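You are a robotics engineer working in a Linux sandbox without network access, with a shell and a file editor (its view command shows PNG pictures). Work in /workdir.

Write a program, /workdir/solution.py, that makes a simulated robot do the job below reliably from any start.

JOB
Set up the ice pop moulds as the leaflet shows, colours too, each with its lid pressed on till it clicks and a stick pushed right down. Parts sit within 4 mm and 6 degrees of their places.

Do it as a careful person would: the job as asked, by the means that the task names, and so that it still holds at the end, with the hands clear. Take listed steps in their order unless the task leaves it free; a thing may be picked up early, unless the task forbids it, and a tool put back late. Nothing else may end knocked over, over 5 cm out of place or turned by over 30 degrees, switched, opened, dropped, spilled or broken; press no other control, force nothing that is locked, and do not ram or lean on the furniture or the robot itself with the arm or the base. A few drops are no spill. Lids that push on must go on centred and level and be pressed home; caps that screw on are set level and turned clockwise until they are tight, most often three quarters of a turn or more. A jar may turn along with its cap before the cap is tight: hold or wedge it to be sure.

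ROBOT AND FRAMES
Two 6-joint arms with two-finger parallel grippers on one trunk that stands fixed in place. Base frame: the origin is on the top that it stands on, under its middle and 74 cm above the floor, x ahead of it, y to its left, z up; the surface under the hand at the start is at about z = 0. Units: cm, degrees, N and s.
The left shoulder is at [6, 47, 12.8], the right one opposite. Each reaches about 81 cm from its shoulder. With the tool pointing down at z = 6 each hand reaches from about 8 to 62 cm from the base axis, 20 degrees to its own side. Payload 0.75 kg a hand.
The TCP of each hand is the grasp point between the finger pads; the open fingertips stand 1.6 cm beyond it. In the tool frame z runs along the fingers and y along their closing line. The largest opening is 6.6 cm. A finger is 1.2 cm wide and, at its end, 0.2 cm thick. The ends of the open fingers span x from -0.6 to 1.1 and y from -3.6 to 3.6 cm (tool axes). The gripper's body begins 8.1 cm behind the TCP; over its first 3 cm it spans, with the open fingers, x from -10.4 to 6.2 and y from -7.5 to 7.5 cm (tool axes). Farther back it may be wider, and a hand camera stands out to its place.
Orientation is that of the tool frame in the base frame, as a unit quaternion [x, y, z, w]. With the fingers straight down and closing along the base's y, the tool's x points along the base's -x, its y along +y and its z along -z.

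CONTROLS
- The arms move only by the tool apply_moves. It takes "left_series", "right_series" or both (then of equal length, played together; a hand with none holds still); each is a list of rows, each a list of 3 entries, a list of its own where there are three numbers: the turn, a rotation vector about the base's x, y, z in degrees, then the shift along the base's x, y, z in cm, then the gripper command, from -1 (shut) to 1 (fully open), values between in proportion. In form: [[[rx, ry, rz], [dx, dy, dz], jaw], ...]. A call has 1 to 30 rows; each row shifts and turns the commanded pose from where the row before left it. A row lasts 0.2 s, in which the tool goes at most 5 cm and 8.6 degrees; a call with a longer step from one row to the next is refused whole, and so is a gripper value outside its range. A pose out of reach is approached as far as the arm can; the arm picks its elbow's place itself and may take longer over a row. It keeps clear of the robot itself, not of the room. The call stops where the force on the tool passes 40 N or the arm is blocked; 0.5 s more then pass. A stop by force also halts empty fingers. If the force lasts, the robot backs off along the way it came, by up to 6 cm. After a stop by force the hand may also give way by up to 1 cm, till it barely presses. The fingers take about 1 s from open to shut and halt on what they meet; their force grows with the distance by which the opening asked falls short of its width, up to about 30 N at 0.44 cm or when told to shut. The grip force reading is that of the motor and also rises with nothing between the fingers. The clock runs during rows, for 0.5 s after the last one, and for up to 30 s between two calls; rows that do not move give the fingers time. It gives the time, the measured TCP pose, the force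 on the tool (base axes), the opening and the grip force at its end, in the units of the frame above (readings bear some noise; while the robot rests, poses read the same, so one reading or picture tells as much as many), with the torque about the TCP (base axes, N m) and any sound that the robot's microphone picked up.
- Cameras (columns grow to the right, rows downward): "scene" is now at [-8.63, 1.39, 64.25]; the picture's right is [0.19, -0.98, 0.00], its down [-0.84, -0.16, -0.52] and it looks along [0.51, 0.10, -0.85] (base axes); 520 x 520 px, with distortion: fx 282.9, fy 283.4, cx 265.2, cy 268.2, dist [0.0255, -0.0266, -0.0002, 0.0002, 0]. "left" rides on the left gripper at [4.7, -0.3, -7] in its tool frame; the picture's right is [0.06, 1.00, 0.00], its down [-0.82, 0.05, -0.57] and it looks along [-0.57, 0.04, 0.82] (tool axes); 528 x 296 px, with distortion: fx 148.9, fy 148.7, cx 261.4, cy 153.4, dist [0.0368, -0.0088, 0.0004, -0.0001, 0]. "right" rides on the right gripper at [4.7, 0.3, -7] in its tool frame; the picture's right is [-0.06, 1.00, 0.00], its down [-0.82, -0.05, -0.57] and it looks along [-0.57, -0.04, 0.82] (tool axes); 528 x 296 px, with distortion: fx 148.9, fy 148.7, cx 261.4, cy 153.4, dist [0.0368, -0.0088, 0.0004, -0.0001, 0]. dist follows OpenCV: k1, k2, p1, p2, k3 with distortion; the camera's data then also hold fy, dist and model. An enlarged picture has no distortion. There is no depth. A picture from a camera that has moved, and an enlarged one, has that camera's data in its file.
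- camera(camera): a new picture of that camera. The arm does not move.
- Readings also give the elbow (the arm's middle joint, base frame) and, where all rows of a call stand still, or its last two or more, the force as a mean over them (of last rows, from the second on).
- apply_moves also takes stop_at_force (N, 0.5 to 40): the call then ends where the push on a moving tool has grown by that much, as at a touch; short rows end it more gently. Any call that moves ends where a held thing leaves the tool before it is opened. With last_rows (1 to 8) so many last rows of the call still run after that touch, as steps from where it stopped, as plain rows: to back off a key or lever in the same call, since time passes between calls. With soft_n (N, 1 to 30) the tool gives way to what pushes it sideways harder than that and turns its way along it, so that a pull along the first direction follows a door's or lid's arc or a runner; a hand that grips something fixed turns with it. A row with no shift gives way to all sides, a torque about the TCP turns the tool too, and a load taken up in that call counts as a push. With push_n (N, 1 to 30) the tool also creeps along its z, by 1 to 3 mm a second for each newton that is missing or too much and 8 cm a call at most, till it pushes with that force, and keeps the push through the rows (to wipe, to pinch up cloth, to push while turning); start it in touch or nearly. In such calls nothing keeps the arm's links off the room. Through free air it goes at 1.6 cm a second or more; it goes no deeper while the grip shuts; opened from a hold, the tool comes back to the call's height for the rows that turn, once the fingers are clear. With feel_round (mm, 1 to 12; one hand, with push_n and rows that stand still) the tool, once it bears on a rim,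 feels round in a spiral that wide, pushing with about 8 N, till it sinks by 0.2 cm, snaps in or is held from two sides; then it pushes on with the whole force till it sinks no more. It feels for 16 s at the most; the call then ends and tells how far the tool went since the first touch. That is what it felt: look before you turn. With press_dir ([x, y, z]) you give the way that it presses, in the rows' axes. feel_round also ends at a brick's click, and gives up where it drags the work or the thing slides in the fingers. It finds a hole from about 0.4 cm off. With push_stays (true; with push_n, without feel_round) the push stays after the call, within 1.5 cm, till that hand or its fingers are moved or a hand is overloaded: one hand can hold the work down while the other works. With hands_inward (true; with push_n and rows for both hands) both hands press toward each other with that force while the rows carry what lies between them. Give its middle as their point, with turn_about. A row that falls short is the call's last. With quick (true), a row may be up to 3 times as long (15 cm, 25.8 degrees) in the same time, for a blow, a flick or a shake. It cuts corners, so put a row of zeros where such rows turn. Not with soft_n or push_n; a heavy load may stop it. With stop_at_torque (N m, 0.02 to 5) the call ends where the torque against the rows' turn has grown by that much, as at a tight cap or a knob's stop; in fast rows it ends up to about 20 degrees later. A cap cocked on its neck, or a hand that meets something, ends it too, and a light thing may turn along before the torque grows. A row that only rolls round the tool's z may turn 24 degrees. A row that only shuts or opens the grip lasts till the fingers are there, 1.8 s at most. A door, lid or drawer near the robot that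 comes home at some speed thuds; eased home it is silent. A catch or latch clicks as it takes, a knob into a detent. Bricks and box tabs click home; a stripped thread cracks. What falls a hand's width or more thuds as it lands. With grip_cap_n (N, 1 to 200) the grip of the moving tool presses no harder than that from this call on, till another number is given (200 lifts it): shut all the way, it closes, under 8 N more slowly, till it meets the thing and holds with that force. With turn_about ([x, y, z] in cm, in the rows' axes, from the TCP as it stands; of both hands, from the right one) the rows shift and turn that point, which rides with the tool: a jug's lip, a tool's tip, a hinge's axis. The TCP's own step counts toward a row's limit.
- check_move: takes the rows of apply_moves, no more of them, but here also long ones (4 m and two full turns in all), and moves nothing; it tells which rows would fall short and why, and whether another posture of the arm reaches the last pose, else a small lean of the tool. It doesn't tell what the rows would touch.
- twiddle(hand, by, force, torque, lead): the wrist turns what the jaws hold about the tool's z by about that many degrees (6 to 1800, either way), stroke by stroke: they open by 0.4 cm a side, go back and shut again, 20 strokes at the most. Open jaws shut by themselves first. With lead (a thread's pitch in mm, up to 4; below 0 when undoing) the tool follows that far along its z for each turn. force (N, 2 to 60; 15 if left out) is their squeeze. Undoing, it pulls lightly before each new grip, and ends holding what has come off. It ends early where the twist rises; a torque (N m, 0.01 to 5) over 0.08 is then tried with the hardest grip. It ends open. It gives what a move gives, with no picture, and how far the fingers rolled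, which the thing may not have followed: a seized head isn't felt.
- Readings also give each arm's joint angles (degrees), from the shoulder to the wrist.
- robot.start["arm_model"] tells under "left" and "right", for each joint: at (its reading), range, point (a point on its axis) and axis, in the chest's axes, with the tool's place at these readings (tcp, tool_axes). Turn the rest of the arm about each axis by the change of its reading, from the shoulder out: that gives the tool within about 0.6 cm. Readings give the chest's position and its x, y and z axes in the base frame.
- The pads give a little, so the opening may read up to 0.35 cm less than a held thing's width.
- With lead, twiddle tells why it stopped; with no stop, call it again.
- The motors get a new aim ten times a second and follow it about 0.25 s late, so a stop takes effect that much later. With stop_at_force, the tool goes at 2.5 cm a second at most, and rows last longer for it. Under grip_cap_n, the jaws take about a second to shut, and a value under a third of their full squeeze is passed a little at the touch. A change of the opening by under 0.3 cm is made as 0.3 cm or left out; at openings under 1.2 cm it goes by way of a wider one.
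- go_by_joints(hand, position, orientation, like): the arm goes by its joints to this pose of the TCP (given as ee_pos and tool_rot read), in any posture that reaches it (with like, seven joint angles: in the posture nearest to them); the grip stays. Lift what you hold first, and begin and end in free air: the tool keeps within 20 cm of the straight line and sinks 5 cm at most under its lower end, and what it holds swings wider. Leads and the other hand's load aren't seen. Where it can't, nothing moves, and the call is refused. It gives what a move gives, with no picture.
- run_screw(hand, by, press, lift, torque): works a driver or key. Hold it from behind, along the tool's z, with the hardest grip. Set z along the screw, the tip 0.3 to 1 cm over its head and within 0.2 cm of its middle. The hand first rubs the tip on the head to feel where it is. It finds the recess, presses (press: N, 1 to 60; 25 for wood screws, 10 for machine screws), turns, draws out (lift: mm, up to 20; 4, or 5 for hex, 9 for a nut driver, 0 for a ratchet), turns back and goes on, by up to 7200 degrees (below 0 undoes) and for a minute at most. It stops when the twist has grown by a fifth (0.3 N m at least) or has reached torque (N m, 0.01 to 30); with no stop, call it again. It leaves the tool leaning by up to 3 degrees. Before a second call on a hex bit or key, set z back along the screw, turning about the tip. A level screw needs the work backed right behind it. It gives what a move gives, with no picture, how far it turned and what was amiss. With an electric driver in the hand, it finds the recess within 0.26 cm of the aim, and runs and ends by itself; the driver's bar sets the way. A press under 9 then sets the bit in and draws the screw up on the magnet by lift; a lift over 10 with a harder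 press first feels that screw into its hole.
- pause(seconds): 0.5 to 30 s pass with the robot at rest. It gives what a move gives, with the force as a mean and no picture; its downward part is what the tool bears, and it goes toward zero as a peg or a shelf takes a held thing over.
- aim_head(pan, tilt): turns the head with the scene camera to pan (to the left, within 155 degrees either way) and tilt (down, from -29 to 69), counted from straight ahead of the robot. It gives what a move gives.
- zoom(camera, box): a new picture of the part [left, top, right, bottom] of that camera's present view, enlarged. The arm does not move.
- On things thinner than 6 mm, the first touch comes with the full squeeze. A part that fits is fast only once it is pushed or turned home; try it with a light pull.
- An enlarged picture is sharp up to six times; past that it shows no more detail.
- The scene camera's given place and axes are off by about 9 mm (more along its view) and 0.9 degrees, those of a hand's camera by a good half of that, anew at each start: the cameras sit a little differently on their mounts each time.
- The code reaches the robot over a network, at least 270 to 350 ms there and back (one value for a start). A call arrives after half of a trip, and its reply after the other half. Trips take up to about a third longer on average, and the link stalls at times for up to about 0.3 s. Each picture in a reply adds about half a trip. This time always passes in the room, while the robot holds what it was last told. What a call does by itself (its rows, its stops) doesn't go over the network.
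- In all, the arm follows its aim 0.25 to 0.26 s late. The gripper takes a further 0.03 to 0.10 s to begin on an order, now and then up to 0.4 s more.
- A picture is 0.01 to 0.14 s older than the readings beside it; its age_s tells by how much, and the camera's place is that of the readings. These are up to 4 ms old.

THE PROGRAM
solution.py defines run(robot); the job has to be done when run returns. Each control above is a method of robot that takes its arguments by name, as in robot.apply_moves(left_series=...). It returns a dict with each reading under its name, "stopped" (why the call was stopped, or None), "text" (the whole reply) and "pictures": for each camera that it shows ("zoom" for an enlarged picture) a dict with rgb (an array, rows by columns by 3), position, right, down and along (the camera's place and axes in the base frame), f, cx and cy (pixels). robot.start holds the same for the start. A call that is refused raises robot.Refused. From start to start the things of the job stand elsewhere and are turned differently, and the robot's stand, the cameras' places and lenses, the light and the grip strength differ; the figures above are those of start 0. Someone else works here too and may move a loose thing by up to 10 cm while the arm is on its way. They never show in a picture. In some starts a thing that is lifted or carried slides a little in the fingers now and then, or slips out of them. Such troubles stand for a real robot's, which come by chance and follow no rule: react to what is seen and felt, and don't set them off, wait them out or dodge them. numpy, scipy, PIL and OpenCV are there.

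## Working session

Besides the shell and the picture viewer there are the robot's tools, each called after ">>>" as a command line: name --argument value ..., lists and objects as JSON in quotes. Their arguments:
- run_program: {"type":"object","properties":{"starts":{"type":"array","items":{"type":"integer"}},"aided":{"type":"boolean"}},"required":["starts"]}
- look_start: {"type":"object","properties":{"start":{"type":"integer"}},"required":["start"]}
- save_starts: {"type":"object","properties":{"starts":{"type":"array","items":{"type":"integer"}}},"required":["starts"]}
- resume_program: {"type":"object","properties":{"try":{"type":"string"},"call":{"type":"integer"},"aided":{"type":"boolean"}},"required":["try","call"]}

Start 0 reads:
time: 0.0
left_ee_pos: [27.99, 7.25, 26.64]
left_tool_rot: [0.003, 1.0, 0.01, -0.005]
left_force: [1.1, -0.4, 0.1]
left_torque: [-0.01, -0.01, 0.02]
left_grip_width: 6.59
left_grip_force: 0.1
left_joint angles: [61.0, 22.7, 0.0, 51.0, 0.0, 107.6, 60.7]
left_elbow: [14.3, 32.09, 38.18]
right_ee_pos: [36.89, -19.36, 21.13]
right_tool_rot: [-0.004, 1.0, -0.006, -0.008]
right_force: [-0.3, 0.0, -0.4]
right_torque: [0.0, -0.03, 0.03]
right_grip_width: 6.59
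right_grip_force: 0.1
right_joint angles: [41.8, 11.6, 0.0, 78.1, 0.1, 91.4, 41.4]
right_elbow: [14.79, -39.07, 40.99]
chest position: [-0.01, 0.0, 12.79]
chest axes: [[1.0, -0.0002, 0.0], [0.0002, 1.0, 0.0], [0.0, 0.0, 1.0]]
head pan, tilt: [10.7, 58.5]
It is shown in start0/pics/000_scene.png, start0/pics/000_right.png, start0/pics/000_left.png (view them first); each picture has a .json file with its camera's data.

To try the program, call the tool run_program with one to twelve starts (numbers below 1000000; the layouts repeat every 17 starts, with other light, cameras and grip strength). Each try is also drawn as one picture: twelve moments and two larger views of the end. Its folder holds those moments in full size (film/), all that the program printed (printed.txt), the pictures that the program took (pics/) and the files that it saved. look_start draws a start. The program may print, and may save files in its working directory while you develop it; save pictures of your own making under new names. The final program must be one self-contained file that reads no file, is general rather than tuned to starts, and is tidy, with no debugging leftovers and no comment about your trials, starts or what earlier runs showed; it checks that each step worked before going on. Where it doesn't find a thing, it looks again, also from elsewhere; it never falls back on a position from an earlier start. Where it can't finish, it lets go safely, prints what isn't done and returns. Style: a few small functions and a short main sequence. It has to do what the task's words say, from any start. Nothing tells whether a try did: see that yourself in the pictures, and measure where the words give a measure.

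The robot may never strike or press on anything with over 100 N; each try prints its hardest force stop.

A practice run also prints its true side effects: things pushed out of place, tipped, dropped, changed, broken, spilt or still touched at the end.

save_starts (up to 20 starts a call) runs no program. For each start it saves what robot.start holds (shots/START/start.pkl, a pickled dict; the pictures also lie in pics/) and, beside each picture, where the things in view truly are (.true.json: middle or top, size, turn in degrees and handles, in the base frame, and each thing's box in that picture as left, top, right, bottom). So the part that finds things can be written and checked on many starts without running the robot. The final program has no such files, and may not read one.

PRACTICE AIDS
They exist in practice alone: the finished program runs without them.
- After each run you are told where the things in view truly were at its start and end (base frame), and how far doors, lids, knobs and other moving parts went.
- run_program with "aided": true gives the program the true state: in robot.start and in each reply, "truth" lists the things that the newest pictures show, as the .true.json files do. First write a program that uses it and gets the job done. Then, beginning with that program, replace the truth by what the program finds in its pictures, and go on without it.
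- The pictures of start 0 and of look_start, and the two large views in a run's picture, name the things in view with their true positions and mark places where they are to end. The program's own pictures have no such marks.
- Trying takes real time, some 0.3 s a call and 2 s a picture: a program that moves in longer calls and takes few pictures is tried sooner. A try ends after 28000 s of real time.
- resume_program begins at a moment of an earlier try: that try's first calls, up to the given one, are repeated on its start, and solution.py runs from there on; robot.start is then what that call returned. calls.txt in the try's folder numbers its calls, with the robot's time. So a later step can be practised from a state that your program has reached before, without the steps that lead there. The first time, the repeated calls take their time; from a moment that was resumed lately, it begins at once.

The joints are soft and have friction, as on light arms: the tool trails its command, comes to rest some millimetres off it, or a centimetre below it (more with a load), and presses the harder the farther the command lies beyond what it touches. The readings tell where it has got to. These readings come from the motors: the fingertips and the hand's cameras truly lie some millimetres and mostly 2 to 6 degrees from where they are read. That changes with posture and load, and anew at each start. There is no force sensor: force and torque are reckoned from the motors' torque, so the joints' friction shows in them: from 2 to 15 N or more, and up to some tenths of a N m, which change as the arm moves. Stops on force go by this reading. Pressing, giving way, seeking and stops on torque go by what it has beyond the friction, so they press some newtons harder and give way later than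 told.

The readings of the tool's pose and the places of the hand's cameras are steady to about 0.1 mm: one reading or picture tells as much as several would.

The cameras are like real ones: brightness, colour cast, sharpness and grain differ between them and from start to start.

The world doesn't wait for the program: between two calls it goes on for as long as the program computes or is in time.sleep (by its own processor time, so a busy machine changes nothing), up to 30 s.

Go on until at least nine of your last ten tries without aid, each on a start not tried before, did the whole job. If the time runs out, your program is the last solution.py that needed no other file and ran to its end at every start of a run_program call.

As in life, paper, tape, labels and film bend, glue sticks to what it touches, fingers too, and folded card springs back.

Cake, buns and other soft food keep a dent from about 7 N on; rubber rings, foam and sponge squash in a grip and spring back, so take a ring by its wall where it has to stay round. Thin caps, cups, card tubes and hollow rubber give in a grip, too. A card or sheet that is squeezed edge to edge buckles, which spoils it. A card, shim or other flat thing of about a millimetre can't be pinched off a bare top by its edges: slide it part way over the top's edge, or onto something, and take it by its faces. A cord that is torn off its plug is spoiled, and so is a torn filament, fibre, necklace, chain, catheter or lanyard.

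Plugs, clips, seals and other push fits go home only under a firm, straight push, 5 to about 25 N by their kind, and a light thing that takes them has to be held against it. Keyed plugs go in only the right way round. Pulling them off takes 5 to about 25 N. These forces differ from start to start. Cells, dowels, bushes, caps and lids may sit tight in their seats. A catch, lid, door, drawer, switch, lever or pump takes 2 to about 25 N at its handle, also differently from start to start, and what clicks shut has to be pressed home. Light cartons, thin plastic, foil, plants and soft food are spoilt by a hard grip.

```bash
cd /workdir; ls -laR . | head -50; cat start0/pics/*.json; nproc; free -g
```

```text
.:
total 16
drwxr-xr-x  4 agent agent 4096 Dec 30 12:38 .
drwxr-xr-x 22 root  root  4096 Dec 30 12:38 ..
drwxr-xr-x  2 agent agent 4096 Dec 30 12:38 pics
drwxr-xr-x  3 agent agent 4096 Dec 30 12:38 start0

./pics:
total 8
drwxr-xr-x 2 agent agent 4096 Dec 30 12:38 .
drwxr-xr-x 4 agent agent 4096 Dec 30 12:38 ..

./start0:
total 12
drwxr-xr-x 3 agent agent 4096 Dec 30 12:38 .
drwxr-xr-x 4 agent agent 4096 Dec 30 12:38 ..
drwxr-xr-x 2 agent agent 4096 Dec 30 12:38 pics

./start0/pics:
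total 852
drwxr-xr-x 2 agent agent   4096 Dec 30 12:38 .
drwxr-xr-x 3 agent agent   4096 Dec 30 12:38 ..
-rw-r--r-- 1 agent agent    273 Jan  1  1970 000_left.json
-rw-r--r-- 1 agent agent 218089 Jan  1  1970 000_left.png
-rw-r--r-- 1 agent agent    275 Jan  1  1970 000_right.json
-rw-r--r-- 1 agent agent 233796 Jan  1  1970 000_right.png
-rw-r--r-- 1 agent agent    271 Jan  1  1970 000_scene.json
-rw-r--r-- 1 agent agent 390006 Jan  1  1970 000_scene.png
{"position": [23.22, 6.83, 33.59], "right": [-0.0558, 0.9982, 0.0212], "down": [0.8221, 0.0339, 0.5683], "along": [0.5667, 0.0491, -0.8225], "f": 148.9, "cx": 261.4, "cy": 153.4, "fy": 148.7, "dist": [0.0368, -0.0088, 0.0004, -0.0001, 0], "model": "radial", "age_s": 0.043}{"position": [32.31, -19.04, 28.22], "right": [0.0531, 0.9985, -0.0122], "down": [0.8254, -0.0369, 0.5634], "along": [0.5621, -0.04, -0.8262], "f": 148.9, "cx": 261.4, "cy": 153.4, "fy": 148.7, "dist": [0.0368, -0.0088, 0.0004, -0.0001, 0], "model": "radial", "age_s": 0.037}{"position": [-8.63, 1.39, 64.25], "right": [0.1855, -0.9826, 0.0], "down": [-0.8375, -0.1581, -0.5231], "along": [0.514, 0.097, -0.8523], "f": 282.9, "cx": 265.2, "cy": 268.2, "fy": 283.4, "dist": [0.0255, -0.0266, -0.0002, 0.0002, 0], "model": "radial", "age_s": 0.033}2
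               total        used        free      shared  buff/cache   available
Mem:               3           0           3           0           0           3
Swap:              0           0           0
```

View /workdir/start0/pics/000_scene.png

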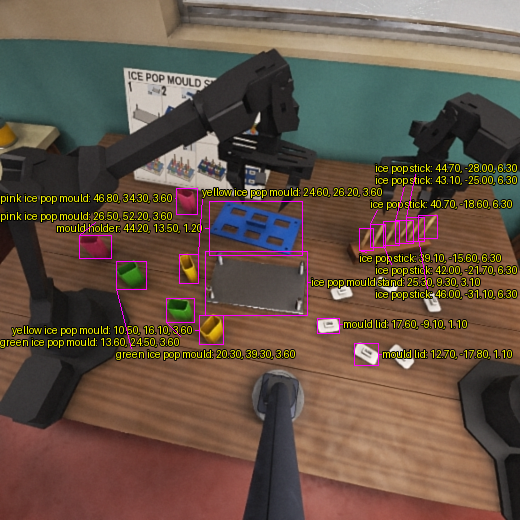

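View /workdir/start0/pics/000_right.png

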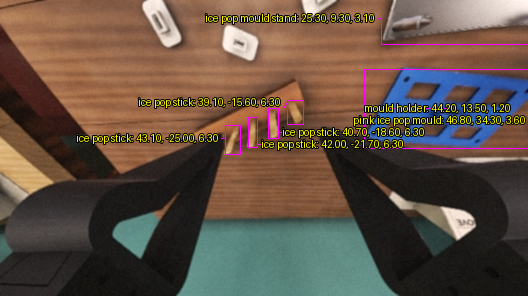

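View /workdir/start0/pics/000_left.png

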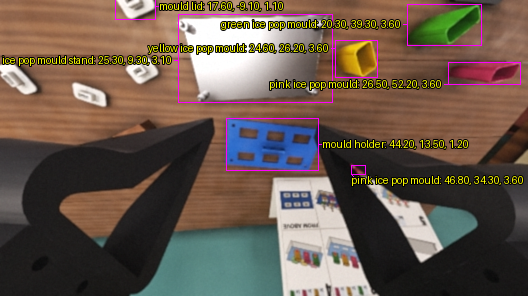

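>>> save_starts --starts '[0,1,2,3,4,5,6,7,8,9,10,11,12,13,14,15,16]'

```text
shots/0: start.pkl, pics/000_scene.true.json, pics/000_right.true.json, pics/000_left.true.json
shots/1: start.pkl, pics/000_scene.true.json, pics/000_right.true.json, pics/000_left.true.json
shots/2: start.pkl, pics/000_scene.true.json, pics/000_right.true.json, pics/000_left.true.json
shots/3: start.pkl, pics/000_scene.true.json, pics/000_right.true.json, pics/000_left.true.json
shots/4: start.pkl, pics/000_scene.true.json, pics/000_right.true.json, pics/000_left.true.json
shots/5: start.pkl, pics/000_scene.true.json, pics/000_right.true.json, pics/000_left.true.json
shots/6: start.pkl, pics/000_scene.true.json, pics/000_right.true.json, pics/000_left.true.json
shots/7: start.pkl, pics/000_scene.true.json, pics/000_right.true.json, pics/000_left.true.json
shots/8: start.pkl, pics/000_scene.true.json, pics/000_right.true.json, pics/000_left.true.json
shots/9: start.pkl, pics/000_scene.true.json, pics/000_right.true.json, pics/000_left.true.json
shots/10: start.pkl, pics/000_scene.true.json, pics/000_right.true.json, pics/000_left.true.json
shots/11: start.pkl, pics/000_scene.true.json, pics/000_right.true.json, pics/000_left.true.json
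shots/12: start.pkl, pics/000_scene.true.json, pics/000_right.true.json, pics/000_left.true.json
shots/13: start.pkl, pics/000_scene.true.json, pics/000_right.true.json, pics/000_left.true.json
shots/14: start.pkl, pics/000_scene.true.json, pics/000_right.true.json, pics/000_left.true.json
shots/15: start.pkl, pics/000_scene.true.json, pics/000_right.true.json, pics/000_left.true.json
shots/16: start.pkl, pics/000_scene.true.json, pics/000_right.true.json, pics/000_left.true.json
```

>>> look_start --start 1

```text
time: 0.0
left_ee_pos: [34.16, 8.57, 21.11]
left_tool_rot: [0.003, 1.0, 0.009, -0.007]
left_force: [-0.7, 0.7, 0.6]
left_torque: [-0.02, 0.01, 0.01]
left_grip_width: 6.6
left_grip_force: 0.0
left_joint angles: [53.8, 25.6, 0.0, 57.1, 0.1, 98.6, 53.3]
left_elbow: [16.8, 32.21, 37.29]
right_ee_pos: [37.03, -19.08, 21.16]
right_tool_rot: [-0.002, 1.0, -0.008, -0.009]
right_force: [-0.1, -0.7, -0.4]
right_torque: [-0.02, 0.03, -0.03]
right_grip_width: 6.6
right_grip_force: 0.1
right_joint angles: [42.0, 12.3, 0.0, 77.1, 0.0, 91.9, 41.7]
right_elbow: [15.1, -38.79, 40.8]
chest position: [0.01, -0.01, 12.82]
chest axes: [[1.0, -0.0002, 0.0], [0.0002, 1.0, 0.0], [0.0, 0.0, 1.0]]
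head pan, tilt: [7.7, 58.0]
pictures: runs/002_start1/pics/000_scene.png, runs/002_start1/pics/000_right.png, runs/002_start1/pics/000_left.png
```

```bash
cd /workdir; ls -R shots/0 runs; cat shots/0/pics/000_scene.true.json; echo; python3 -c "
import pickle
s=pickle.load(open('shots/0/start.pkl','rb'))
for k,v in s.items():
    if k=='pictures':
        for c,p in v.items(): print(c,{a:(b if a!='rgb' else b.shape) for a,b in p.items()})
    else: print(k,':',v)
"; python3 -c "import cv2,scipy,numpy,sys;print(cv2.__version__,scipy.__version__,numpy.__version__,sys.version)"; pip list 2>/dev/null
```

```text
runs:
002_start1

runs/002_start1:
pics

runs/002_start1/pics:
000_left.json
000_left.png
000_right.json
000_right.png
000_scene.json
000_scene.png

shots/0:
pics
start.pkl

shots/0/pics:
000_left.json
000_left.png
000_left.true.json
000_right.json
000_right.png
000_right.true.json
000_scene.json
000_scene.png
000_scene.true.json
{"time_s": 0.0, "things": [{"name": "ice pop mould stand", "centre": [25.3, 9.3, 3.1], "size": [24.0, 13.0, 6.1], "yaw": -88.0, "tilt": 0, "foot_top_z": [0.0, 6.1], "box": [205, 251, 307, 315]}, {"name": "mould holder", "centre": [44.2, 13.5, 1.2], "size": [24.0, 13.0, 2.4], "yaw": -98.0, "tilt": 0, "foot_top_z": [0.0, 2.4], "box": [209, 201, 302, 255]}, {"name": "pink ice pop mould", "centre": [26.5, 52.2, 3.6], "size": [4.5, 2.6, 7.2], "yaw": -77.0, "tilt": 0, "foot_top_z": [0.0, 7.2], "box": [79, 235, 111, 258]}, {"name": "yellow ice pop mould", "centre": [10.5, 16.1, 3.6], "size": [4.5, 2.6, 7.2], "yaw": 154.0, "tilt": 0, "foot_top_z": [0.0, 7.2], "box": [199, 315, 223, 344]}, {"name": "green ice pop mould", "centre": [13.6, 24.5, 3.6], "size": [4.5, 2.6, 7.2], "yaw": 94.0, "tilt": 0, "foot_top_z": [0.0, 7.2], "box": [166, 298, 194, 322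]}, {"name": "green ice pop mould", "centre": [20.3, 39.3, 3.6], "size": [4.5, 2.6, 7.2], "yaw": -44.0, "tilt": 0, "foot_top_z": [0.0, 7.2], "box": [116, 261, 146, 289]}, {"name": "pink ice pop mould", "centre": [46.8, 34.3, 3.6], "size": [4.5, 2.6, 7.2], "yaw": 71.0, "tilt": 0, "foot_top_z": [0.0, 7.2], "box": [176, 188, 197, 214]}, {"name": "yellow ice pop mould", "centre": [24.6, 26.2, 3.6], "size": [4.5, 2.6, 7.2], "yaw": 37.0, "tilt": 0, "foot_top_z": [0.0, 7.2], "box": [179, 254, 198, 283]}, {"name": "ice pop stick", "centre": [39.1, -15.6, 6.3], "size": [1.0, 0.2, 11.4], "yaw": -67.0, "tilt": 1, "foot_top_z": [0.6, 12.0], "box": [359, 228, 373, 250]}, {"name": "ice pop stick", "centre": [40.7, -18.6, 6.3], "size": [1.0, 0.2, 11.4], "yaw": -67.0, "tilt": 1, "foot_top_z": [0.6, 12.0], "box": [370, 224, 385, 247]}, {"name": "ice pop stick", "centre": [42.0, -21.7, 6.3], "size": [1.0, 0.2, 11.4], "yaw": -67.0, "tilt": 1, "foot_top_z": [0.6, 12.0], "box": [383, 221, 399, 245]}, {"name": "ice pop stick", "centre": [43.1, -25.0, 6.3], "size": [1.0, 0.2, 11.4], "yaw": -67.0, "tilt": 1, "foot_top_z": [0.6, 12.0], "box": [395, 220, 413, 243]}, {"name": "ice pop stick", "centre": [44.7, -28.0, 6.3], "size": [1.0, 0.2, 11.4], "yaw": -67.0, "tilt": 1, "foot_top_z": [0.6, 12.0], "box": [406, 217, 424, 241]}, {"name": "ice pop stick", "centre": [46.0, -31.1, 6.3], "size": [1.0, 0.2, 11.4], "yaw": -67.0, "tilt": 1, "foot_top_z": [0.6, 12.0], "box": [418, 215, 437, 238]}, {"name": "mould lid", "centre": [17.6, -9.1, 1.1], "size": [4.7, 2.9, 2.1], "yaw": 109.0, "tilt": 0, "foot_top_z": [0.0, 2.1], "box": [317, 318, 339, 333]}, {"name": "mould lid", "centre": [12.7, -17.8, 1.1], "size": [4.7, 2.9, 2.1], "yaw": -112.0, "tilt": 0, "foot_top_z": [0.0, 2.1], "box": [354, 343, 378, 365]}]}
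stopped : None
text : time: 0.0
left_ee_pos: [27.99, 7.25, 26.64]
left_tool_rot: [0.003, 1.0, 0.01, -0.005]
left_force: [1.1, -0.4, 0.1]
left_torque: [-0.01, -0.01, 0.02]
left_grip_width: 6.59
left_grip_force: 0.1
left_joint angles: [61.0, 22.7, 0.0, 51.0, 0.0, 107.6, 60.7]
left_elbow: [14.3, 32.09, 38.18]
right_ee_pos: [36.89, -19.36, 21.13]
right_tool_rot: [-0.004, 1.0, -0.006, -0.008]
right_force: [-0.3, 0.0, -0.4]
right_torque: [0.0, -0.03, 0.03]
right_grip_width: 6.59
right_grip_force: 0.1
right_joint angles: [41.8, 11.6, 0.0, 78.1, 0.1, 91.4, 41.4]
right_elbow: [14.79, -39.07, 40.99]
chest position: [-0.01, 0.0, 12.79]
chest axes: [[1.0, -0.0002, 0.0], [0.0002, 1.0, 0.0], [0.0, 0.0, 1.0]]
head pan, tilt: [10.7, 58.5]
time : 0.0
left_ee_pos : [27.99, 7.25, 26.64]
left_tool_rot : [0.003, 1.0, 0.01, -0.005]
left_force : [1.1, -0.4, 0.1]
left_torque : [-0.01, -0.01, 0.02]
left_grip_width : 6.59
left_grip_force : 0.1
left_joint angles : [61.0, 22.7, 0.0, 51.0, 0.0, 107.6, 60.7]
left_elbow : [14.3, 32.09, 38.18]
right_ee_pos : [36.89, -19.36, 21.13]
right_tool_rot : [-0.004, 1.0, -0.006, -0.008]
right_force : [-0.3, 0.0, -0.4]
right_torque : [0.0, -0.03, 0.03]
right_grip_width : 6.59
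right_grip_force : 0.1
right_joint angles : [41.8, 11.6, 0.0, 78.1, 0.1, 91.4, 41.4]
right_elbow : [14.79, -39.07, 40.99]
chest position : [-0.01, 0.0, 12.79]
chest axes : [[1.0, -0.0002, 0.0], [0.0002, 1.0, 0.0], [0.0, 0.0, 1.0]]
head pan, tilt : [10.7, 58.5]
scene {'position': array([-8.63,  1.39, 64.25]), 'right': array([ 0.1855, -0.9826,  0.    ]), 'down': array([-0.8375, -0.1581, -0.5231]), 'along': array([ 0.514 ,  0.097 , -0.8523]), 'f': 282.9, 'cx': 265.2, 'cy': 268.2, 'fy': 283.4, 'dist': array([ 0.0255, -0.0266, -0.0002,  0.0002,  0.    ]), 'model': 'radial', 'age_s': 0.033, 'rgb': (520, 520, 3)}
right {'position': array([ 32.31, -19.04,  28.22]), 'right': array([ 0.0531,  0.9985, -0.0122]), 'down': array([ 0.8254, -0.0369,  0.5634]), 'along': array([ 0.5621, -0.04  , -0.8262]), 'f': 148.9, 'cx': 261.4, 'cy': 153.4, 'fy': 148.7, 'dist': array([ 0.0368, -0.0088,  0.0004, -0.0001,  0.    ]), 'model': 'radial', 'age_s': 0.037, 'rgb': (296, 528, 3)}
left {'position': array([23.22,  6.83, 33.59]), 'right': array([-0.0558,  0.9982,  0.0212]), 'down': array([0.8221, 0.0339, 0.5683]), 'along': array([ 0.5667,  0.0491, -0.8225]), 'f': 148.9, 'cx': 261.4, 'cy': 153.4, 'fy': 148.7, 'dist': array([ 0.0368, -0.0088,  0.0004, -0.0001,  0.    ]), 'model': 'radial', 'age_s': 0.043, 'rgb': (296, 528, 3)}
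arm_model : {'left': {'at': [61.04, 22.68, 0.0, 51.02, 0.03, 107.6, 60.75], 'range': [[-175.0, 175.0], [-104.0, 70.0], [0.0, 0.0], [2.0, 178.0], [-175.0, 175.0], [-105.0, 126.0], [-175.0, 175.0]], 'point': [[6.0, 47.0, -4.8], [6.0, 47.0, 0.0], [6.0, 47.0, 0.0], [14.26, 32.07, 25.39], [23.56, 15.27, 31.0], [28.2, 6.88, 33.81], [28.08, 7.08, 23.34]], 'axis': [[0.0, 0.0, -1.0], [0.875, 0.4842, 0.0], [0.0, 0.0, 0.0], [0.875, 0.4842, 0.0], [-0.4647, 0.8398, -0.2807], [0.8751, 0.484, -0.0005], [0.0115, -0.0196, 0.9997]], 'slides': [False, False, False, False, False, False, False], 'tcp': [27.98, 7.27, 13.84], 'tool_axes': [[-0.9999, 0.0044, 0.0108], [0.0046, 0.9998, 0.0196], [-0.0107, 0.0196, -0.9998]]}, 'right': {'at': [41.79, 11.62, 0.0, 78.14, 0.11, 91.44, 41.38], 'range': [[-175.0, 175.0], [-104.0, 70.0], [0.0, 0.0], [2.0, 178.0], [-175.0, 175.0], [-105.0, 126.0], [-175.0, 175.0]], 'point': [[6.0, -47.0, -4.8], [6.0, -47.0, 0.0], [6.0, -47.0, 0.0], [14.86, -39.08, 28.19], [29.77, -25.75, 28.27], [37.22, -19.09, 28.31], [37.04, -19.22, 17.84]], 'axis': [[0.0, 0.0, 1.0], [-0.6665, 0.7455, 0.0], [0.0, 0.0, 0.0], [-0.6665, 0.7455, 0.0], [0.7455, 0.6665, 0.0041], [-0.6665, 0.7455, 0.0019], [-0.0169, -0.0126, -0.9998]], 'slides': [False, False, False, False, False, False, False], 'tcp': [36.89, -19.34, 8.34], 'tool_axes': [[-0.9998, -0.0064, 0.0162], [-0.0066, 0.9999, -0.0125], [-0.0161, -0.0126, -0.9998]]}}
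4.12.0 1.16.1 2.3.5 3.13.15 (main, Aug  5 2026, 12:25:43) [GCC 15.3.0]
```

View /workdir/runs/002_start1/pics/000_scene.png

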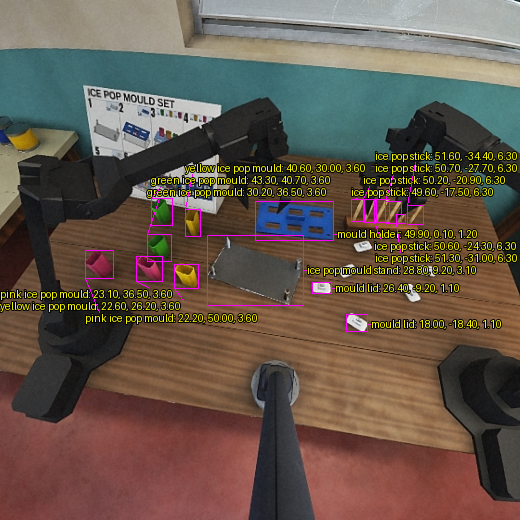

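```bash
cd /workdir; mkdir -p dev; python3 -c "
import pickle,numpy as np,cv2
ims=[pickle.load(open(f'shots/{i}/start.pkl','rb'))['pictures']['scene']['rgb'] for i in range(17)]
ims+= [ims[0]*0]
for k in range(2):
    sub=ims[k*9:k*9+9]
    m=np.vstack([np.hstack([s[40:440] for s in sub[r*3:r*3+3]]) for r in range(3)])
    cv2.imwrite(f'dev/m{k}.png',m[:,:,::-1])
"
```

```text
(no output)
```

View /workdir/dev/m0.png

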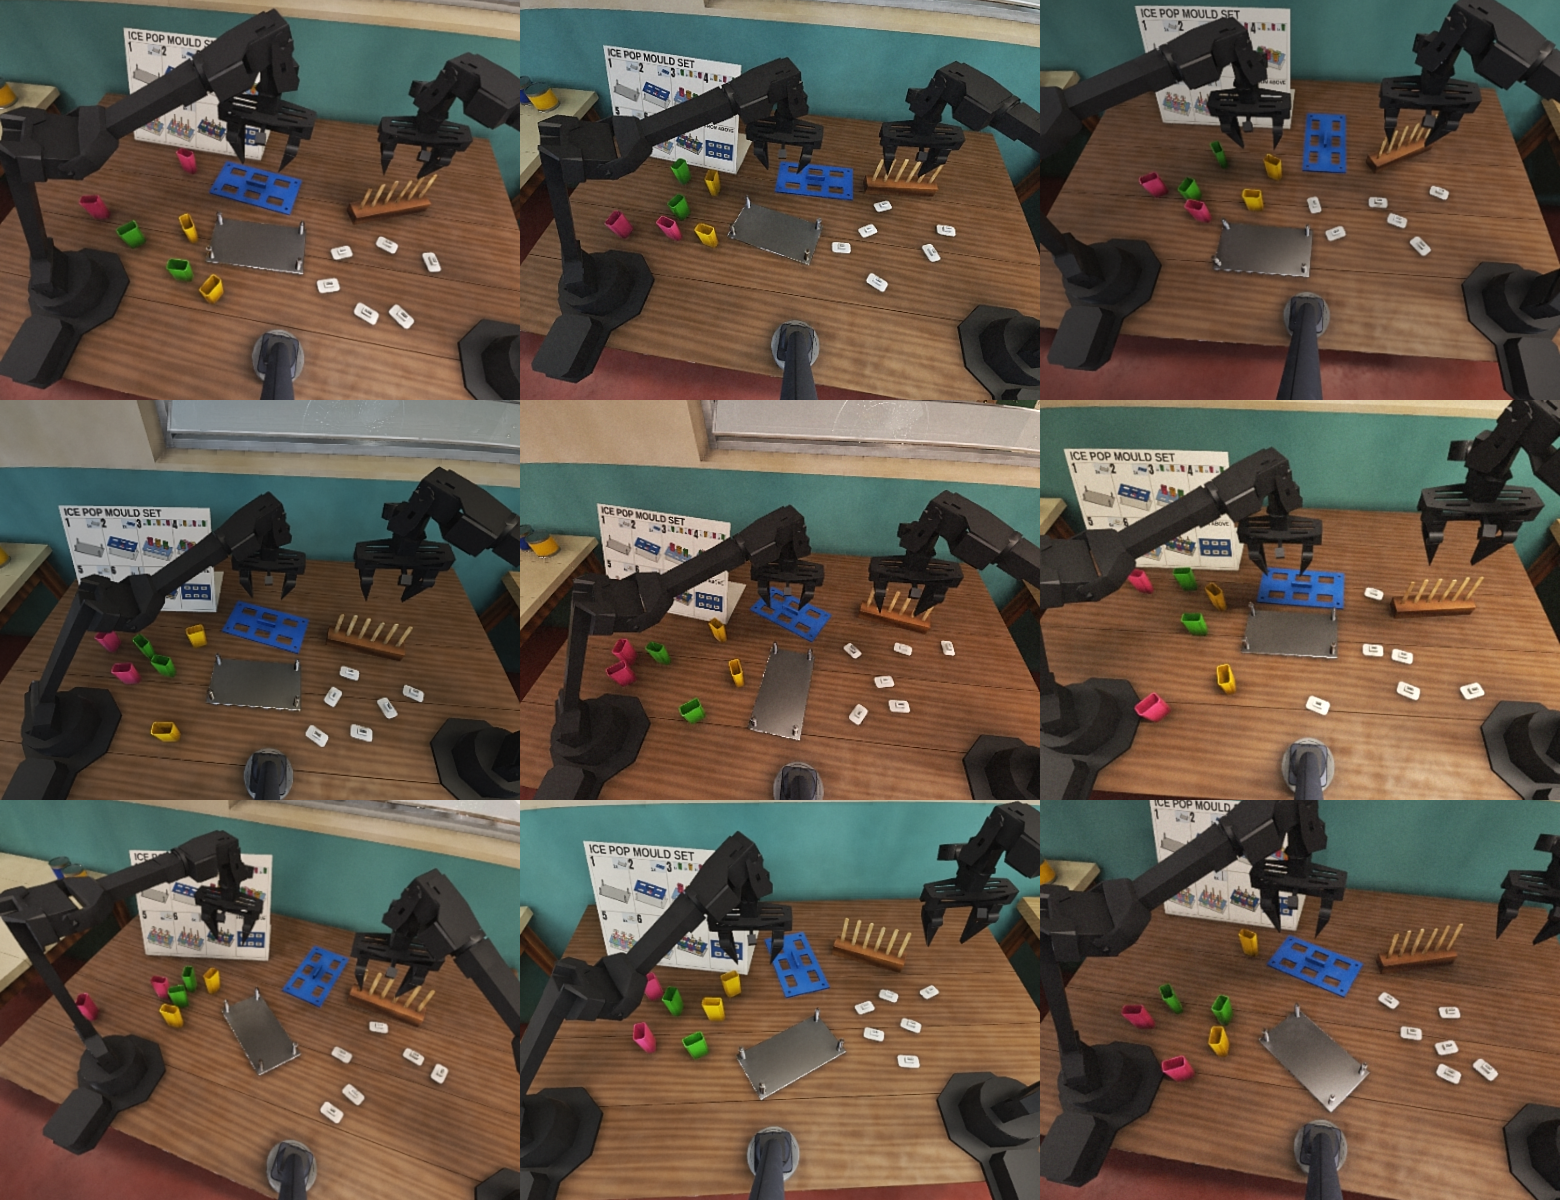

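View /workdir/dev/m1.png

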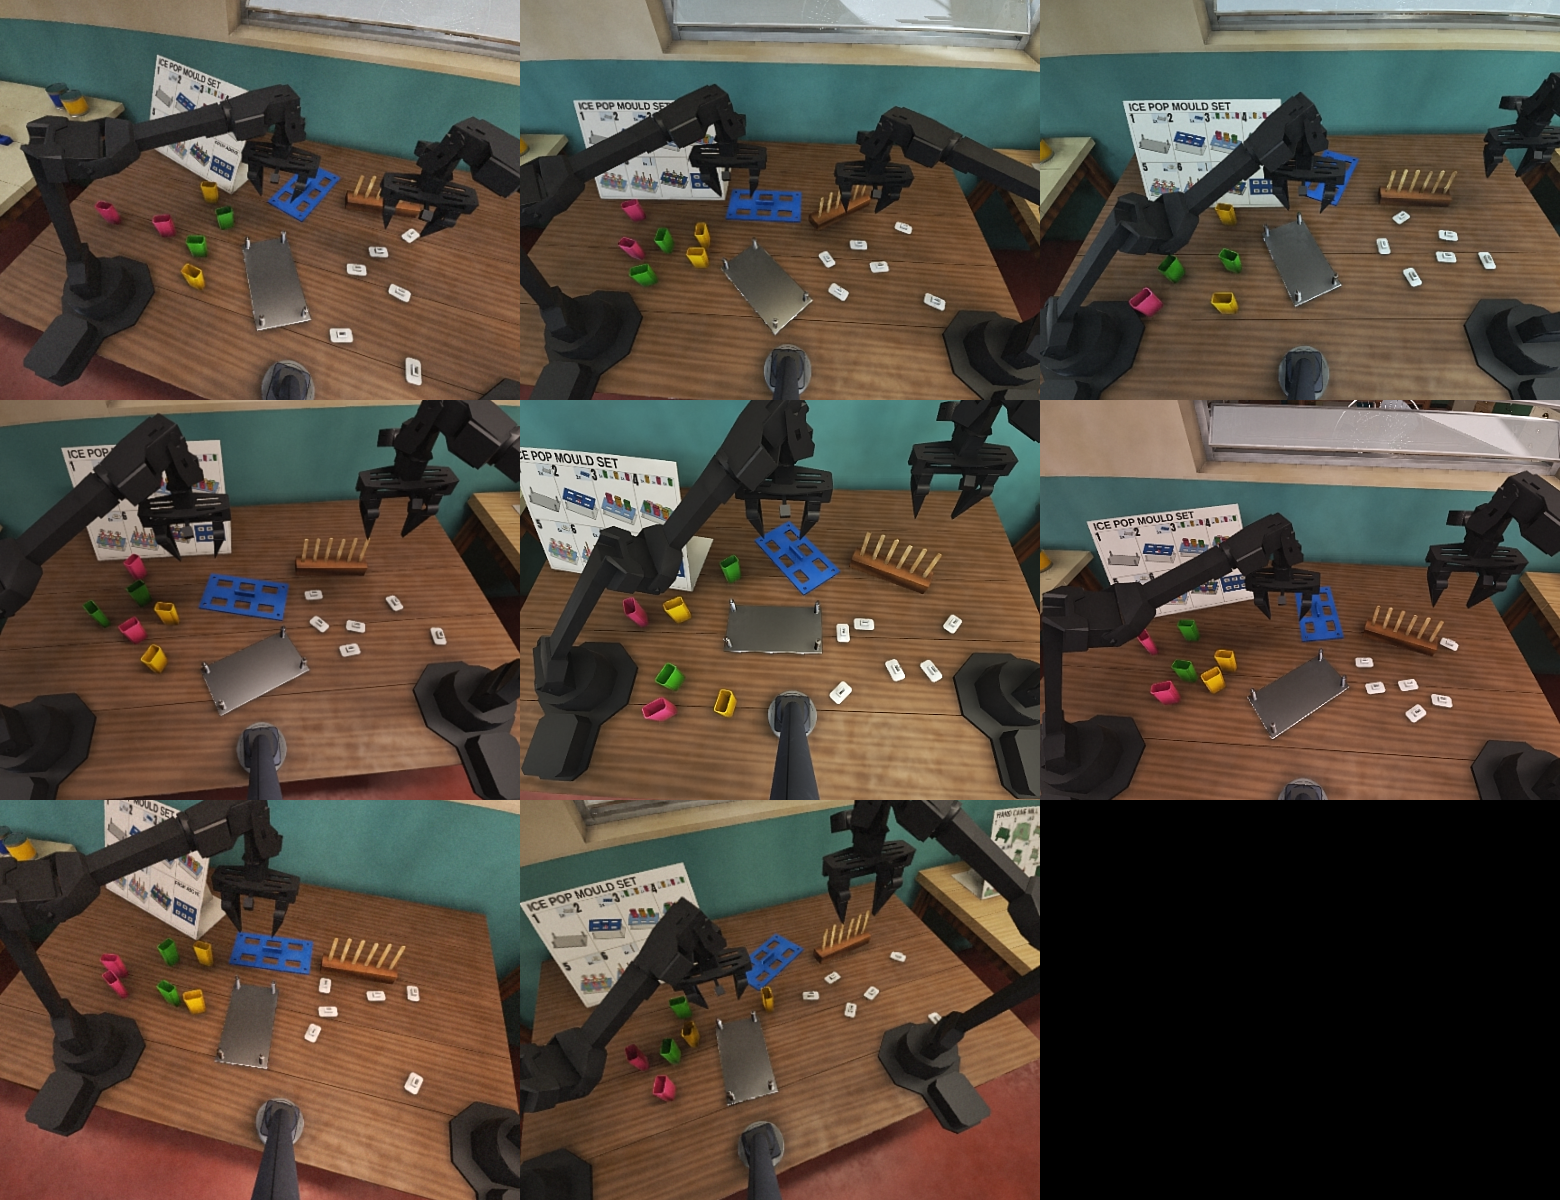

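```bash
cd /workdir; cat > dev/tr.py <<'E'
import json,glob
def truth(i):
    out=[]
    for c in ('scene','left','right'):
        for t in json.load(open(f'/workdir/shots/{i}/pics/000_{c}.true.json'))['things']:
            if not any(o['name']==t['name'] and o['centre']==t['centre'] for o in out): out.append(t)
    return out
if __name__=='__main__':
    for i in range(17):
        print('---',i)
        for t in sorted(truth(i),key=lambda t:t['name']):
            if 'stick' in t['name'] and 0: continue
            print('  ',t['name'],t['centre'],t['yaw'],t['size'] if i==0 else '', [k for k in t if k not in('name','centre','size','yaw','tilt','foot_top_z','box')] or '')
E
python3 dev/tr.py | awk '/stick/{n++; if(n%3)next}1' | sed 's/ice pop //' | paste -sd' ' | sed 's/---/\n/g; s/  */ /g'
cat > solution.py <<'E'
import numpy as np, pickle
def go(robot, st, L, R):
    dl=np.array(L)-st['left_ee_pos']; dr=np.array(R)-st['right_ee_pos']
    n=int(max(np.linalg.norm(dl),np.linalg.norm(dr))/4)+1
    return robot.apply_moves(left_series=[[[0,0,0],list(dl/n),1]]*n,right_series=[[[0,0,0],list(dr/n),1]]*n)
def run(robot):
    st=robot.start
    r=go(robot,st,[30,10,30],[30,-25,30])
    print(r['text']); print(r.keys()); print(r['pictures'].keys())
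    r=go(robot,r,[15,30,35],[20,-30,30])
    r=go(robot,r,[5,25,35],[10,-25,30])
    print(r['text'])
    r=robot.camera(camera='scene')
    print(r['text'])
    z=robot.zoom(camera='scene',box=[115,55,285,205]); print(z['text']); print({k:(v if k!='rgb' else v.shape) for k,v in z['pictures']['zoom'].items()})
    for b in ([120,60,200,140],[195,60,275,140],[120,120,200,200],[195,125,275,205],[200,190,310,300],[200,240,310,320],[310,275,410,375],[345,195,440,275],[160,250,250,350]):
        z=robot.zoom(camera='scene',box=b); print(z['time'],z['pictures']['zoom']['rgb'].shape)
E
```

```text
 0 green mould [13.6, 24.5, 3.6] 94.0 [4.5, 2.6, 7.2] green mould [20.3, 39.3, 3.6] -44.0 [4.5, 2.6, 7.2] mould stand [25.3, 9.3, 3.1] -88.0 [24.0, 13.0, 6.1] stick [42.0, -21.7, 6.3] -67.0 [1.0, 0.2, 11.4] stick [46.0, -31.1, 6.3] -67.0 [1.0, 0.2, 11.4] mould holder [44.2, 13.5, 1.2] -98.0 [24.0, 13.0, 2.4] mould lid [17.6, -9.1, 1.1] 109.0 [4.7, 2.9, 2.1] mould lid [12.7, -17.8, 1.1] -112.0 [4.7, 2.9, 2.1] pink mould [26.5, 52.2, 3.6] -77.0 [4.5, 2.6, 7.2] pink mould [46.8, 34.3, 3.6] 71.0 [4.5, 2.6, 7.2] yellow mould [10.5, 16.1, 3.6] 154.0 [4.5, 2.6, 7.2] yellow mould [24.6, 26.2, 3.6] 37.0 [4.5, 2.6, 7.2] 
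 1 green mould [30.2, 36.5, 3.6] 157.0 green mould [43.3, 40.7, 3.6] -17.0 mould stand [28.8, 9.2, 3.1] 78.0 stick [50.6, -24.3, 6.3] -84.0 stick [51.6, -34.4, 6.3] -84.0 mould holder [49.9, 0.1, 1.2] -89.0 mould lid [26.4, -9.2, 1.1] -85.0 mould lid [18.0, -18.4, 1.1] -118.0 pink mould [23.1, 36.5, 3.6] -106.0 pink mould [22.2, 50.0, 3.6] 172.0 yellow mould [22.6, 26.2, 3.6] -103.0 yellow mould [40.6, 30.0, 3.6] -1.0 
 2 green mould [42.9, 28.0, 3.6] 32.0 green mould [29.8, 33.1, 3.6] -20.0 mould stand [16.1, 11.8, 3.1] 89.0 stick [48.9, -23.9, 6.3] -59.0 stick [54.1, -32.7, 6.3] -59.0 mould holder [53.9, -2.5, 1.2] -180.0 mould lid [21.5, -6.3, 1.1] 115.0 mould lid [26.4, -22.8, 1.1] 70.0 pink mould [23.9, 29.4, 3.6] 79.0 pink mould [31.2, 43.4, 3.6] -57.0 yellow mould [28.2, 15.8, 3.6] -91.0 yellow mould [39.3, 11.9, 3.6] -115.0 
 3 green mould [22.4, 28.9, 3.6] -99.0 green mould [27.7, 35.9, 3.6] 55.0 mould stand [21.3, 5.0, 3.1] -90.0 stick [36.3, -23.2, 6.3] -100.0 stick [34.5, -33.3, 6.3] -100.0 mould holder [40.7, 3.8, 1.2] -104.0 mould lid [9.3, -10.7, 1.1] -121.0 mould lid [10.9, -21.1, 1.1] -100.0 pink mould [19.5, 37.7, 3.6] -80.0 pink mould [29.5, 47.0, 3.6] -9.0 yellow mould [6.3, 23.2, 3.6] 95.0 yellow mould [32.4, 22.7, 3.6] 117.0 
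 4 green mould [13.0, 25.9, 3.6] 128.0 green mould [27.7, 40.6, 3.6] 77.0 mould stand [22.7, 5.3, 3.1] 174.0 stick [51.1, -25.0, 6.3] -103.0 stick [48.9, -34.9, 6.3] -103.0 mould holder [50.1, 6.3, 1.2] 63.0 mould lid [17.9, -13.8, 1.1] -35.0 mould lid [21.2, -24.2, 1.1] -87.0 pink mould [20.6, 47.5, 3.6] 133.0 pink mould [27.1, 49.8, 3.6] -178.0 yellow mould [24.0, 17.9, 3.6] 26.0 yellow mould [37.4, 26.6, 3.6] 53.0 
 5 green mould [30.2, 29.4, 3.6] -87.0 green mould [44.8, 35.9, 3.6] -83.0 mould stand [31.2, 5.9, 3.1] -91.0 stick [41.4, -29.7, 6.3] -83.0 stick [42.6, -39.8, 6.3] -83.0 mould holder [46.9, 4.1, 1.2] -92.0 mould lid [12.7, -1.6, 1.1] 71.0 mould lid [17.3, -22.2, 1.1] -111.0 pink mould [9.1, 32.6, 3.6] 139.0 pink mould [43.1, 48.0, 3.6] -99.0 yellow mould [16.2, 18.8, 3.6] 17.0 yellow mould [39.0, 26.1, 3.6] 50.0 
 6 green mould [30.6, 43.8, 3.6] 126.0 green mould [37.7, 44.3, 3.6] -162.0 mould stand [29.9, 18.8, 3.1] -131.0 stick [51.3, -11.2, 6.3] -96.0 stick [50.2, -21.4, 6.3] -96.0 mould holder [57.4, 9.2, 1.2] -10.0 mould lid [14.7, -5.5, 1.1] -108.0 mould lid [20.8, -9.5, 1.1] -116.0 pink mould [18.1, 65.8, 3.6] 25.0 pink mould [31.9, 50.4, 3.6] -83.0 yellow mould [23.8, 42.0, 3.6] 97.0 yellow mould [39.6, 37.6, 3.6] -10.0 
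 7 green mould [24.0, 17.4, 3.6] -62.0 green mould [37.2, 24.8, 3.6] 169.0 mould stand [22.9, -4.8, 3.1] -62.0 stick [55.7, -28.2, 6.3] -114.0 stick [51.6, -37.6, 6.3] -114.0 mould holder [53.6, -7.6, 1.2] 14.0 mould lid [27.4, -26.1, 1.1] -109.0 mould lid [19.7, -32.8, 1.1] -96.0 pink mould [26.6, 29.8, 3.6] 10.0 pink mould [42.3, 31.5, 3.6] 123.0 yellow mould [34.4, 14.2, 3.6] 86.0 yellow mould [42.6, 10.3, 3.6] -61.0 
 8 green mould [26.7, 27.1, 3.6] -10.0 green mould [27.9, 40.5, 3.6] -143.0 mould stand [19.9, 4.3, 3.1] -127.0 stick [52.9, -18.3, 6.3] -71.0 stick [56.2, -27.9, 6.3] -71.0 mould holder [48.0, 7.8, 1.2] -109.0 mould lid [29.5, -18.5, 1.1] -91.0 mould lid [20.3, -26.5, 1.1] -111.0 pink mould [10.6, 32.0, 3.6] -63.0 pink mould [21.7, 46.2, 3.6] 100.0 yellow mould [18.4, 25.4, 3.6] 7.0 yellow mould [49.5, 26.6, 3.6] -109.0 
 9 green mould [23.7, 31.0, 3.6] -74.0 green mould [34.9, 28.0, 3.6] 129.0 mould stand [22.7, 9.8, 3.1] -151.0 stick [56.6, -12.6, 6.3] -82.0 stick [58.1, -22.7, 6.3] -82.0 mould holder [56.9, 9.4, 1.2] -19.0 mould lid [14.2, -8.7, 1.1] -72.0 mould lid [28.9, -20.9, 1.1] -103.0 pink mould [26.1, 60.4, 3.6] 91.0 pink mould [27.0, 42.7, 3.6] -62.0 yellow mould [15.4, 27.8, 3.6] -100.0 yellow mould [42.9, 36.4, 3.6] -78.0 
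 10 green mould [19.7, 38.3, 3.6] -70.0 green mould [30.6, 36.5, 3.6] 2.0 mould stand [20.7, 7.2, 3.1] 44.0 stick [46.1, -13.2, 6.3] -56.0 stick [51.8, -21.6, 6.3] -56.0 mould holder [48.8, 10.0, 1.2] -90.0 mould lid [19.3, -12.5, 1.1] -122.0 mould lid [27.3, -24.3, 1.1] -82.0 pink mould [27.5, 44.7, 3.6] -105.0 pink mould [41.2, 49.6, 3.6] -64.0 yellow mould [25.6, 25.6, 3.6] -88.0 yellow mould [33.0, 26.1, 3.6] -173.0 
 11 green mould [23.1, 32.8, 3.6] 155.0 green mould [25.2, 18.4, 3.6] -112.0 mould stand [28.2, 1.4, 3.1] -155.0 stick [49.5, -32.5, 6.3] -94.0 stick [48.9, -42.7, 6.3] -94.0 mould holder [60.5, -9.0, 1.2] 156.0 mould lid [22.2, -27.7, 1.1] 17.0 mould lid [28.0, -38.1, 1.1] -94.0 pink mould [14.5, 36.0, 3.6] 141.0 pink mould [31.5, 36.9, 3.6] 37.0 yellow mould [14.2, 18.0, 3.6] -91.0 yellow mould [40.7, 22.2, 3.6] -101.0 
 12 green mould [36.1, 40.4, 3.6] 41.0 green mould [42.2, 30.3, 3.6] -48.0 mould stand [18.5, 0.2, 3.1] -67.0 stick [50.3, -23.3, 6.3] -95.0 stick [49.3, -33.4, 6.3] -95.0 mould holder [41.7, 1.6, 1.2] -105.0 mould lid [21.6, -24.3, 1.1] -83.0 mould lid [28.5, -27.7, 1.1] -108.0 pink mould [30.1, 30.0, 3.6] 126.0 pink mould [52.1, 32.9, 3.6] -31.0 yellow mould [21.6, 23.7, 3.6] 150.0 yellow mould [34.7, 22.1, 3.6] 79.0 
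 13 green mould [7.0, 26.7, 3.6] -23.0 green mould [36.8, 17.0, 3.6] 129.0 mould stand [21.3, 5.0, 3.1] -90.0 stick [40.2, -24.2, 6.3] -114.0 stick [36.0, -33.5, 6.3] -114.0 mould holder [45.1, -0.1, 1.2] 38.0 mould lid [5.7, -10.8, 1.1] 135.0 mould lid [23.1, -17.5, 1.1] -92.0 pink mould [0.1, 27.3, 3.6] 121.0 pink mould [23.0, 38.9, 3.6] -156.0 yellow mould [1.7, 13.9, 3.6] -11.0 yellow mould [23.9, 28.7, 3.6] 119.0 
 14 green mould [27.8, 32.5, 3.6] -96.0 green mould [41.6, 36.3, 3.6] -88.0 mould stand [25.6, 2.5, 3.1] -52.0 stick [46.0, -25.0, 6.3] -108.0 stick [42.9, -34.7, 6.3] -108.0 mould holder [55.5, -1.3, 1.2] 10.0 mould lid [28.0, -17.6, 1.1] 102.0 mould lid [21.7, -27.0, 1.1] -55.0 pink mould [21.4, 35.0, 3.6] 107.0 pink mould [36.5, 46.5, 3.6] -136.0 yellow mould [25.6, 24.3, 3.6] -50.0 yellow mould [31.7, 22.7, 3.6] -92.0 
 15 green mould [24.2, 35.2, 3.6] 73.0 green mould [37.5, 41.0, 3.6] -24.0 mould stand [23.0, 13.3, 3.1] -174.0 stick [47.5, -10.8, 6.3] -86.0 stick [48.2, -21.0, 6.3] -86.0 mould holder [48.5, 13.3, 1.2] -85.0 mould lid [24.1, -3.5, 1.1] 167.0 mould lid [39.9, -18.6, 1.1] -75.0 pink mould [23.3, 50.1, 3.6] -123.0 pink mould [29.1, 53.5, 3.6] -82.0 yellow mould [23.5, 27.8, 3.6] -62.0 yellow mould [39.7, 31.3, 3.6] 84.0 
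 16 green mould [29.9, 14.9, 3.6] 163.0 green mould [43.1, 10.1, 3.6] 89.0 mould stand [23.3, -2.7, 3.1] -6.0 stick [51.2, -45.2, 6.3] -81.0 stick [52.9, -55.3, 6.3] -81.0 mould holder [55.5, -20.7, 1.2] -60.0 mould lid [35.7, -28.0, 1.1] -108.0 mould lid [29.8, -46.3, 1.1] -62.0 pink mould [20.3, 17.7, 3.6] 163.0 pink mould [31.2, 23.2, 3.6] 8.0 yellow mould [33.2, 9.0, 3.6] -20.0 yellow mould [36.8, -14.2, 3.6] -3.0 
```

>>> run_program --starts '[0]' --aided true

```text
start 0: the program crashed; ended at 7 s after 6 calls; force stops 0; side effects: none; picture: runs/003_start0/film.png
truly, at the start (base frame, cm): ice pop mould stand middle [25.3, 9.3, 3.1], turned -88.0 degrees; mould holder middle [44.2, 13.5, 1.2], turned -98.0 degrees; pink ice pop mould middle [26.5, 52.2, 3.6], turned -77.0 degrees; yellow ice pop mould middle [10.5, 16.1, 3.6], turned 154.0 degrees; green ice pop mould middle [13.6, 24.5, 3.6], turned 94.0 degrees; green ice pop mould middle [20.3, 39.3, 3.6], turned -44.0 degrees; pink ice pop mould middle [46.8, 34.3, 3.6], turned 71.0 degrees; yellow ice pop mould middle [24.6, 26.2, 3.6], turned 37.0 degrees; ice pop stick middle [39.1, -15.6, 6.3], turned -67.0 degrees; ice pop stick middle [40.7, -18.6, 6.3], turned -67.0 degrees; ice pop stick middle [42.0, -21.7, 6.3], turned -67.0 degrees; ice pop stick middle [43.1, -25.0, 6.3], turned -67.0 degrees; ice pop stick middle [44.7, -28.0, 6.3], turned -67.0 degrees; ice pop stick middle [46.0, -31.1, 6.3], turned -67.0 degrees; mould lid middle [17.6, -9.1, 1.1], turned 109.0 degrees; mould lid middle [12.7, -17.8, 1.1], turned -112.0 degrees
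truly, at the end (base frame, cm): ice pop mould stand middle [25.3, 9.3, 3.1], turned -88.0 degrees; mould holder middle [44.2, 13.5, 1.2], turned -98.0 degrees; pink ice pop mould middle [26.5, 52.2, 3.6], turned -77.0 degrees; yellow ice pop mould middle [10.5, 16.1, 3.6], turned 154.0 degrees; green ice pop mould middle [13.6, 24.5, 3.6], turned 94.0 degrees; green ice pop mould middle [20.3, 39.3, 3.6], turned -44.0 degrees; pink ice pop mould middle [46.8, 34.3, 3.6], turned 71.0 degrees; yellow ice pop mould middle [24.6, 26.2, 3.6], turned 37.0 degrees; ice pop stick middle [39.1, -15.6, 6.3], turned -67.0 degrees; ice pop stick middle [40.7, -18.6, 6.3], turned -67.0 degrees; ice pop stick middle [42.0, -21.7, 6.3], turned -67.0 degrees; ice pop stick middle [43.1, -25.0, 6.3], turned -67.0 degrees; ice pop stick middle [44.7, -28.0, 6.3], turned -67.0 degrees; ice pop stick middle [46.0, -31.1, 6.3], turned -67.0 degrees; mould lid middle [17.6, -9.1, 1.1], turned 109.0 degrees; mould lid middle [12.7, -17.8, 1.1], turned -112.0 degrees
.02, 0.05]
right_grip_width: 6.59
right_grip_force: 0.0
right_joint angles: [42.2, -3.1, 0.0, 80.1, 0.1, 104.6, 41.7]
right_elbow: [9.22, -44.09, 43.11]
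left joints allow a turn about the tool's z of: [230.0, -110.0]
right joints allow a turn about the tool's z of: [130.0, -210.0]
chest position: [-0.01, 0.0, 12.79]
chest axes: [[1.0, 0.0, 0.0], [0.0, 1.0, 0.0], [0.0, 0.0, 1.0]]
head pan, tilt: [10.7, 58.5]
dict_keys(['stopped', 'text', 'time', 'left_ee_pos', 'left_tool_rot', 'left_force', 'left_torque', 'left_grip_width', 'left_grip_force', 'left_joint angles', 'left_elbow', 'right_ee_pos', 'right_tool_rot', 'right_force', 'right_torque', 'right_grip_width', 'right_grip_force', 'right_joint angles', 'right_elbow', "left joints allow a turn about the tool's z of", "right joints allow a turn about the tool's z of", 'chest position', 'chest axes', 'head pan, tilt', 'truth', 'pictures'])
dict_keys([])
time: 5.2
left_ee_pos: [4.89, 25.46, 34.81]
left_tool_rot: [0.002, 1.0, 0.009, 0.002]
left_force: [0.4, 2.5, -2.0]
left_torque: [0.04, -0.02, -0.03]
left_grip_width: 6.59
left_grip_force: 0.1
left_joint angles: [93.1, -21.8, 0.0, 88.4, -0.1, 114.4, 92.7]
left_elbow: [6.3, 52.6, 42.9]
right_ee_pos: [9.82, -25.36, 30.05]
right_tool_rot: [-0.005, 1.0, -0.007, -0.002]
right_force: [0.6, 0.1, -0.3]
right_torque: [-0.1, -0.02, 0.05]
right_grip_width: 6.59
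right_grip_force: 0.2
right_joint angles: [80.0, -24.1, 0.0, 99.8, 0.1, 105.2, 79.4]
right_elbow: [4.8, -53.71, 42.6]
left joints allow a turn about the tool's z of: [260.0, -80.0]
right joints allow a turn about the tool's z of: [90.0, -250.0]
chest position: [-0.01, 0.0, 12.79]
chest axes: [[1.0, 0.0, 0.0], [0.0, 1.0, 0.0], [0.0, 0.0, 1.0]]
head pan, tilt: [10.7, 58.5]
taken
3.07 times; it has an f, cx and cy of its own
{'position': array([-8.63,  1.39, 64.25]), 'right': array([ 0.1857, -0.9826,  0.    ]), 'down': array([-0.8374, -0.1583, -0.5231]), 'along': array([ 0.514 ,  0.0971, -0.8523]), 'f': 867.1, 'cx': 459.3, 'cy': 681.3, 'age_s': 0.049, 'rgb': (520, 520, 3)}
Traceback (most recent call last):
  File "solution.py", line 17, in run
    z=robot.zoom(camera='scene',box=b); print(z['time'],z['pictures']['zoom']['rgb'].shape)
                                              ~^^^^^^^^
KeyError: 'time'
```

```bash
cd /workdir; sed -i "s/print(z\['time'\],/print(/" solution.py; ls -R runs/003_start0; cat runs/003_start0/calls.txt
```

```text
runs/003_start0:
calls.txt
film
film.png
pics
printed.txt
solution.py

runs/003_start0/film:
00_0s.png
01_0s.png
02_5s.png
03_5s.png
04_5s.png
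05_5s.png
06_6s.png
07_6s.png
08_6s.png
09_6s.png
10_7s.png
11_7s.png

runs/003_start0/pics:
000_left.json
000_left.png
000_right.json
000_right.png
000_scene.json
000_scene.png
005_scene.json
005_scene.png
006_zoom.json
006_zoom.png
007_zoom.json
007_zoom.png
1 1.5 s apply_moves
2 3.7 s apply_moves
3 5.2 s apply_moves
4 5.6 s camera
5 6.1 s zoom
6 6.6 s zoom
```

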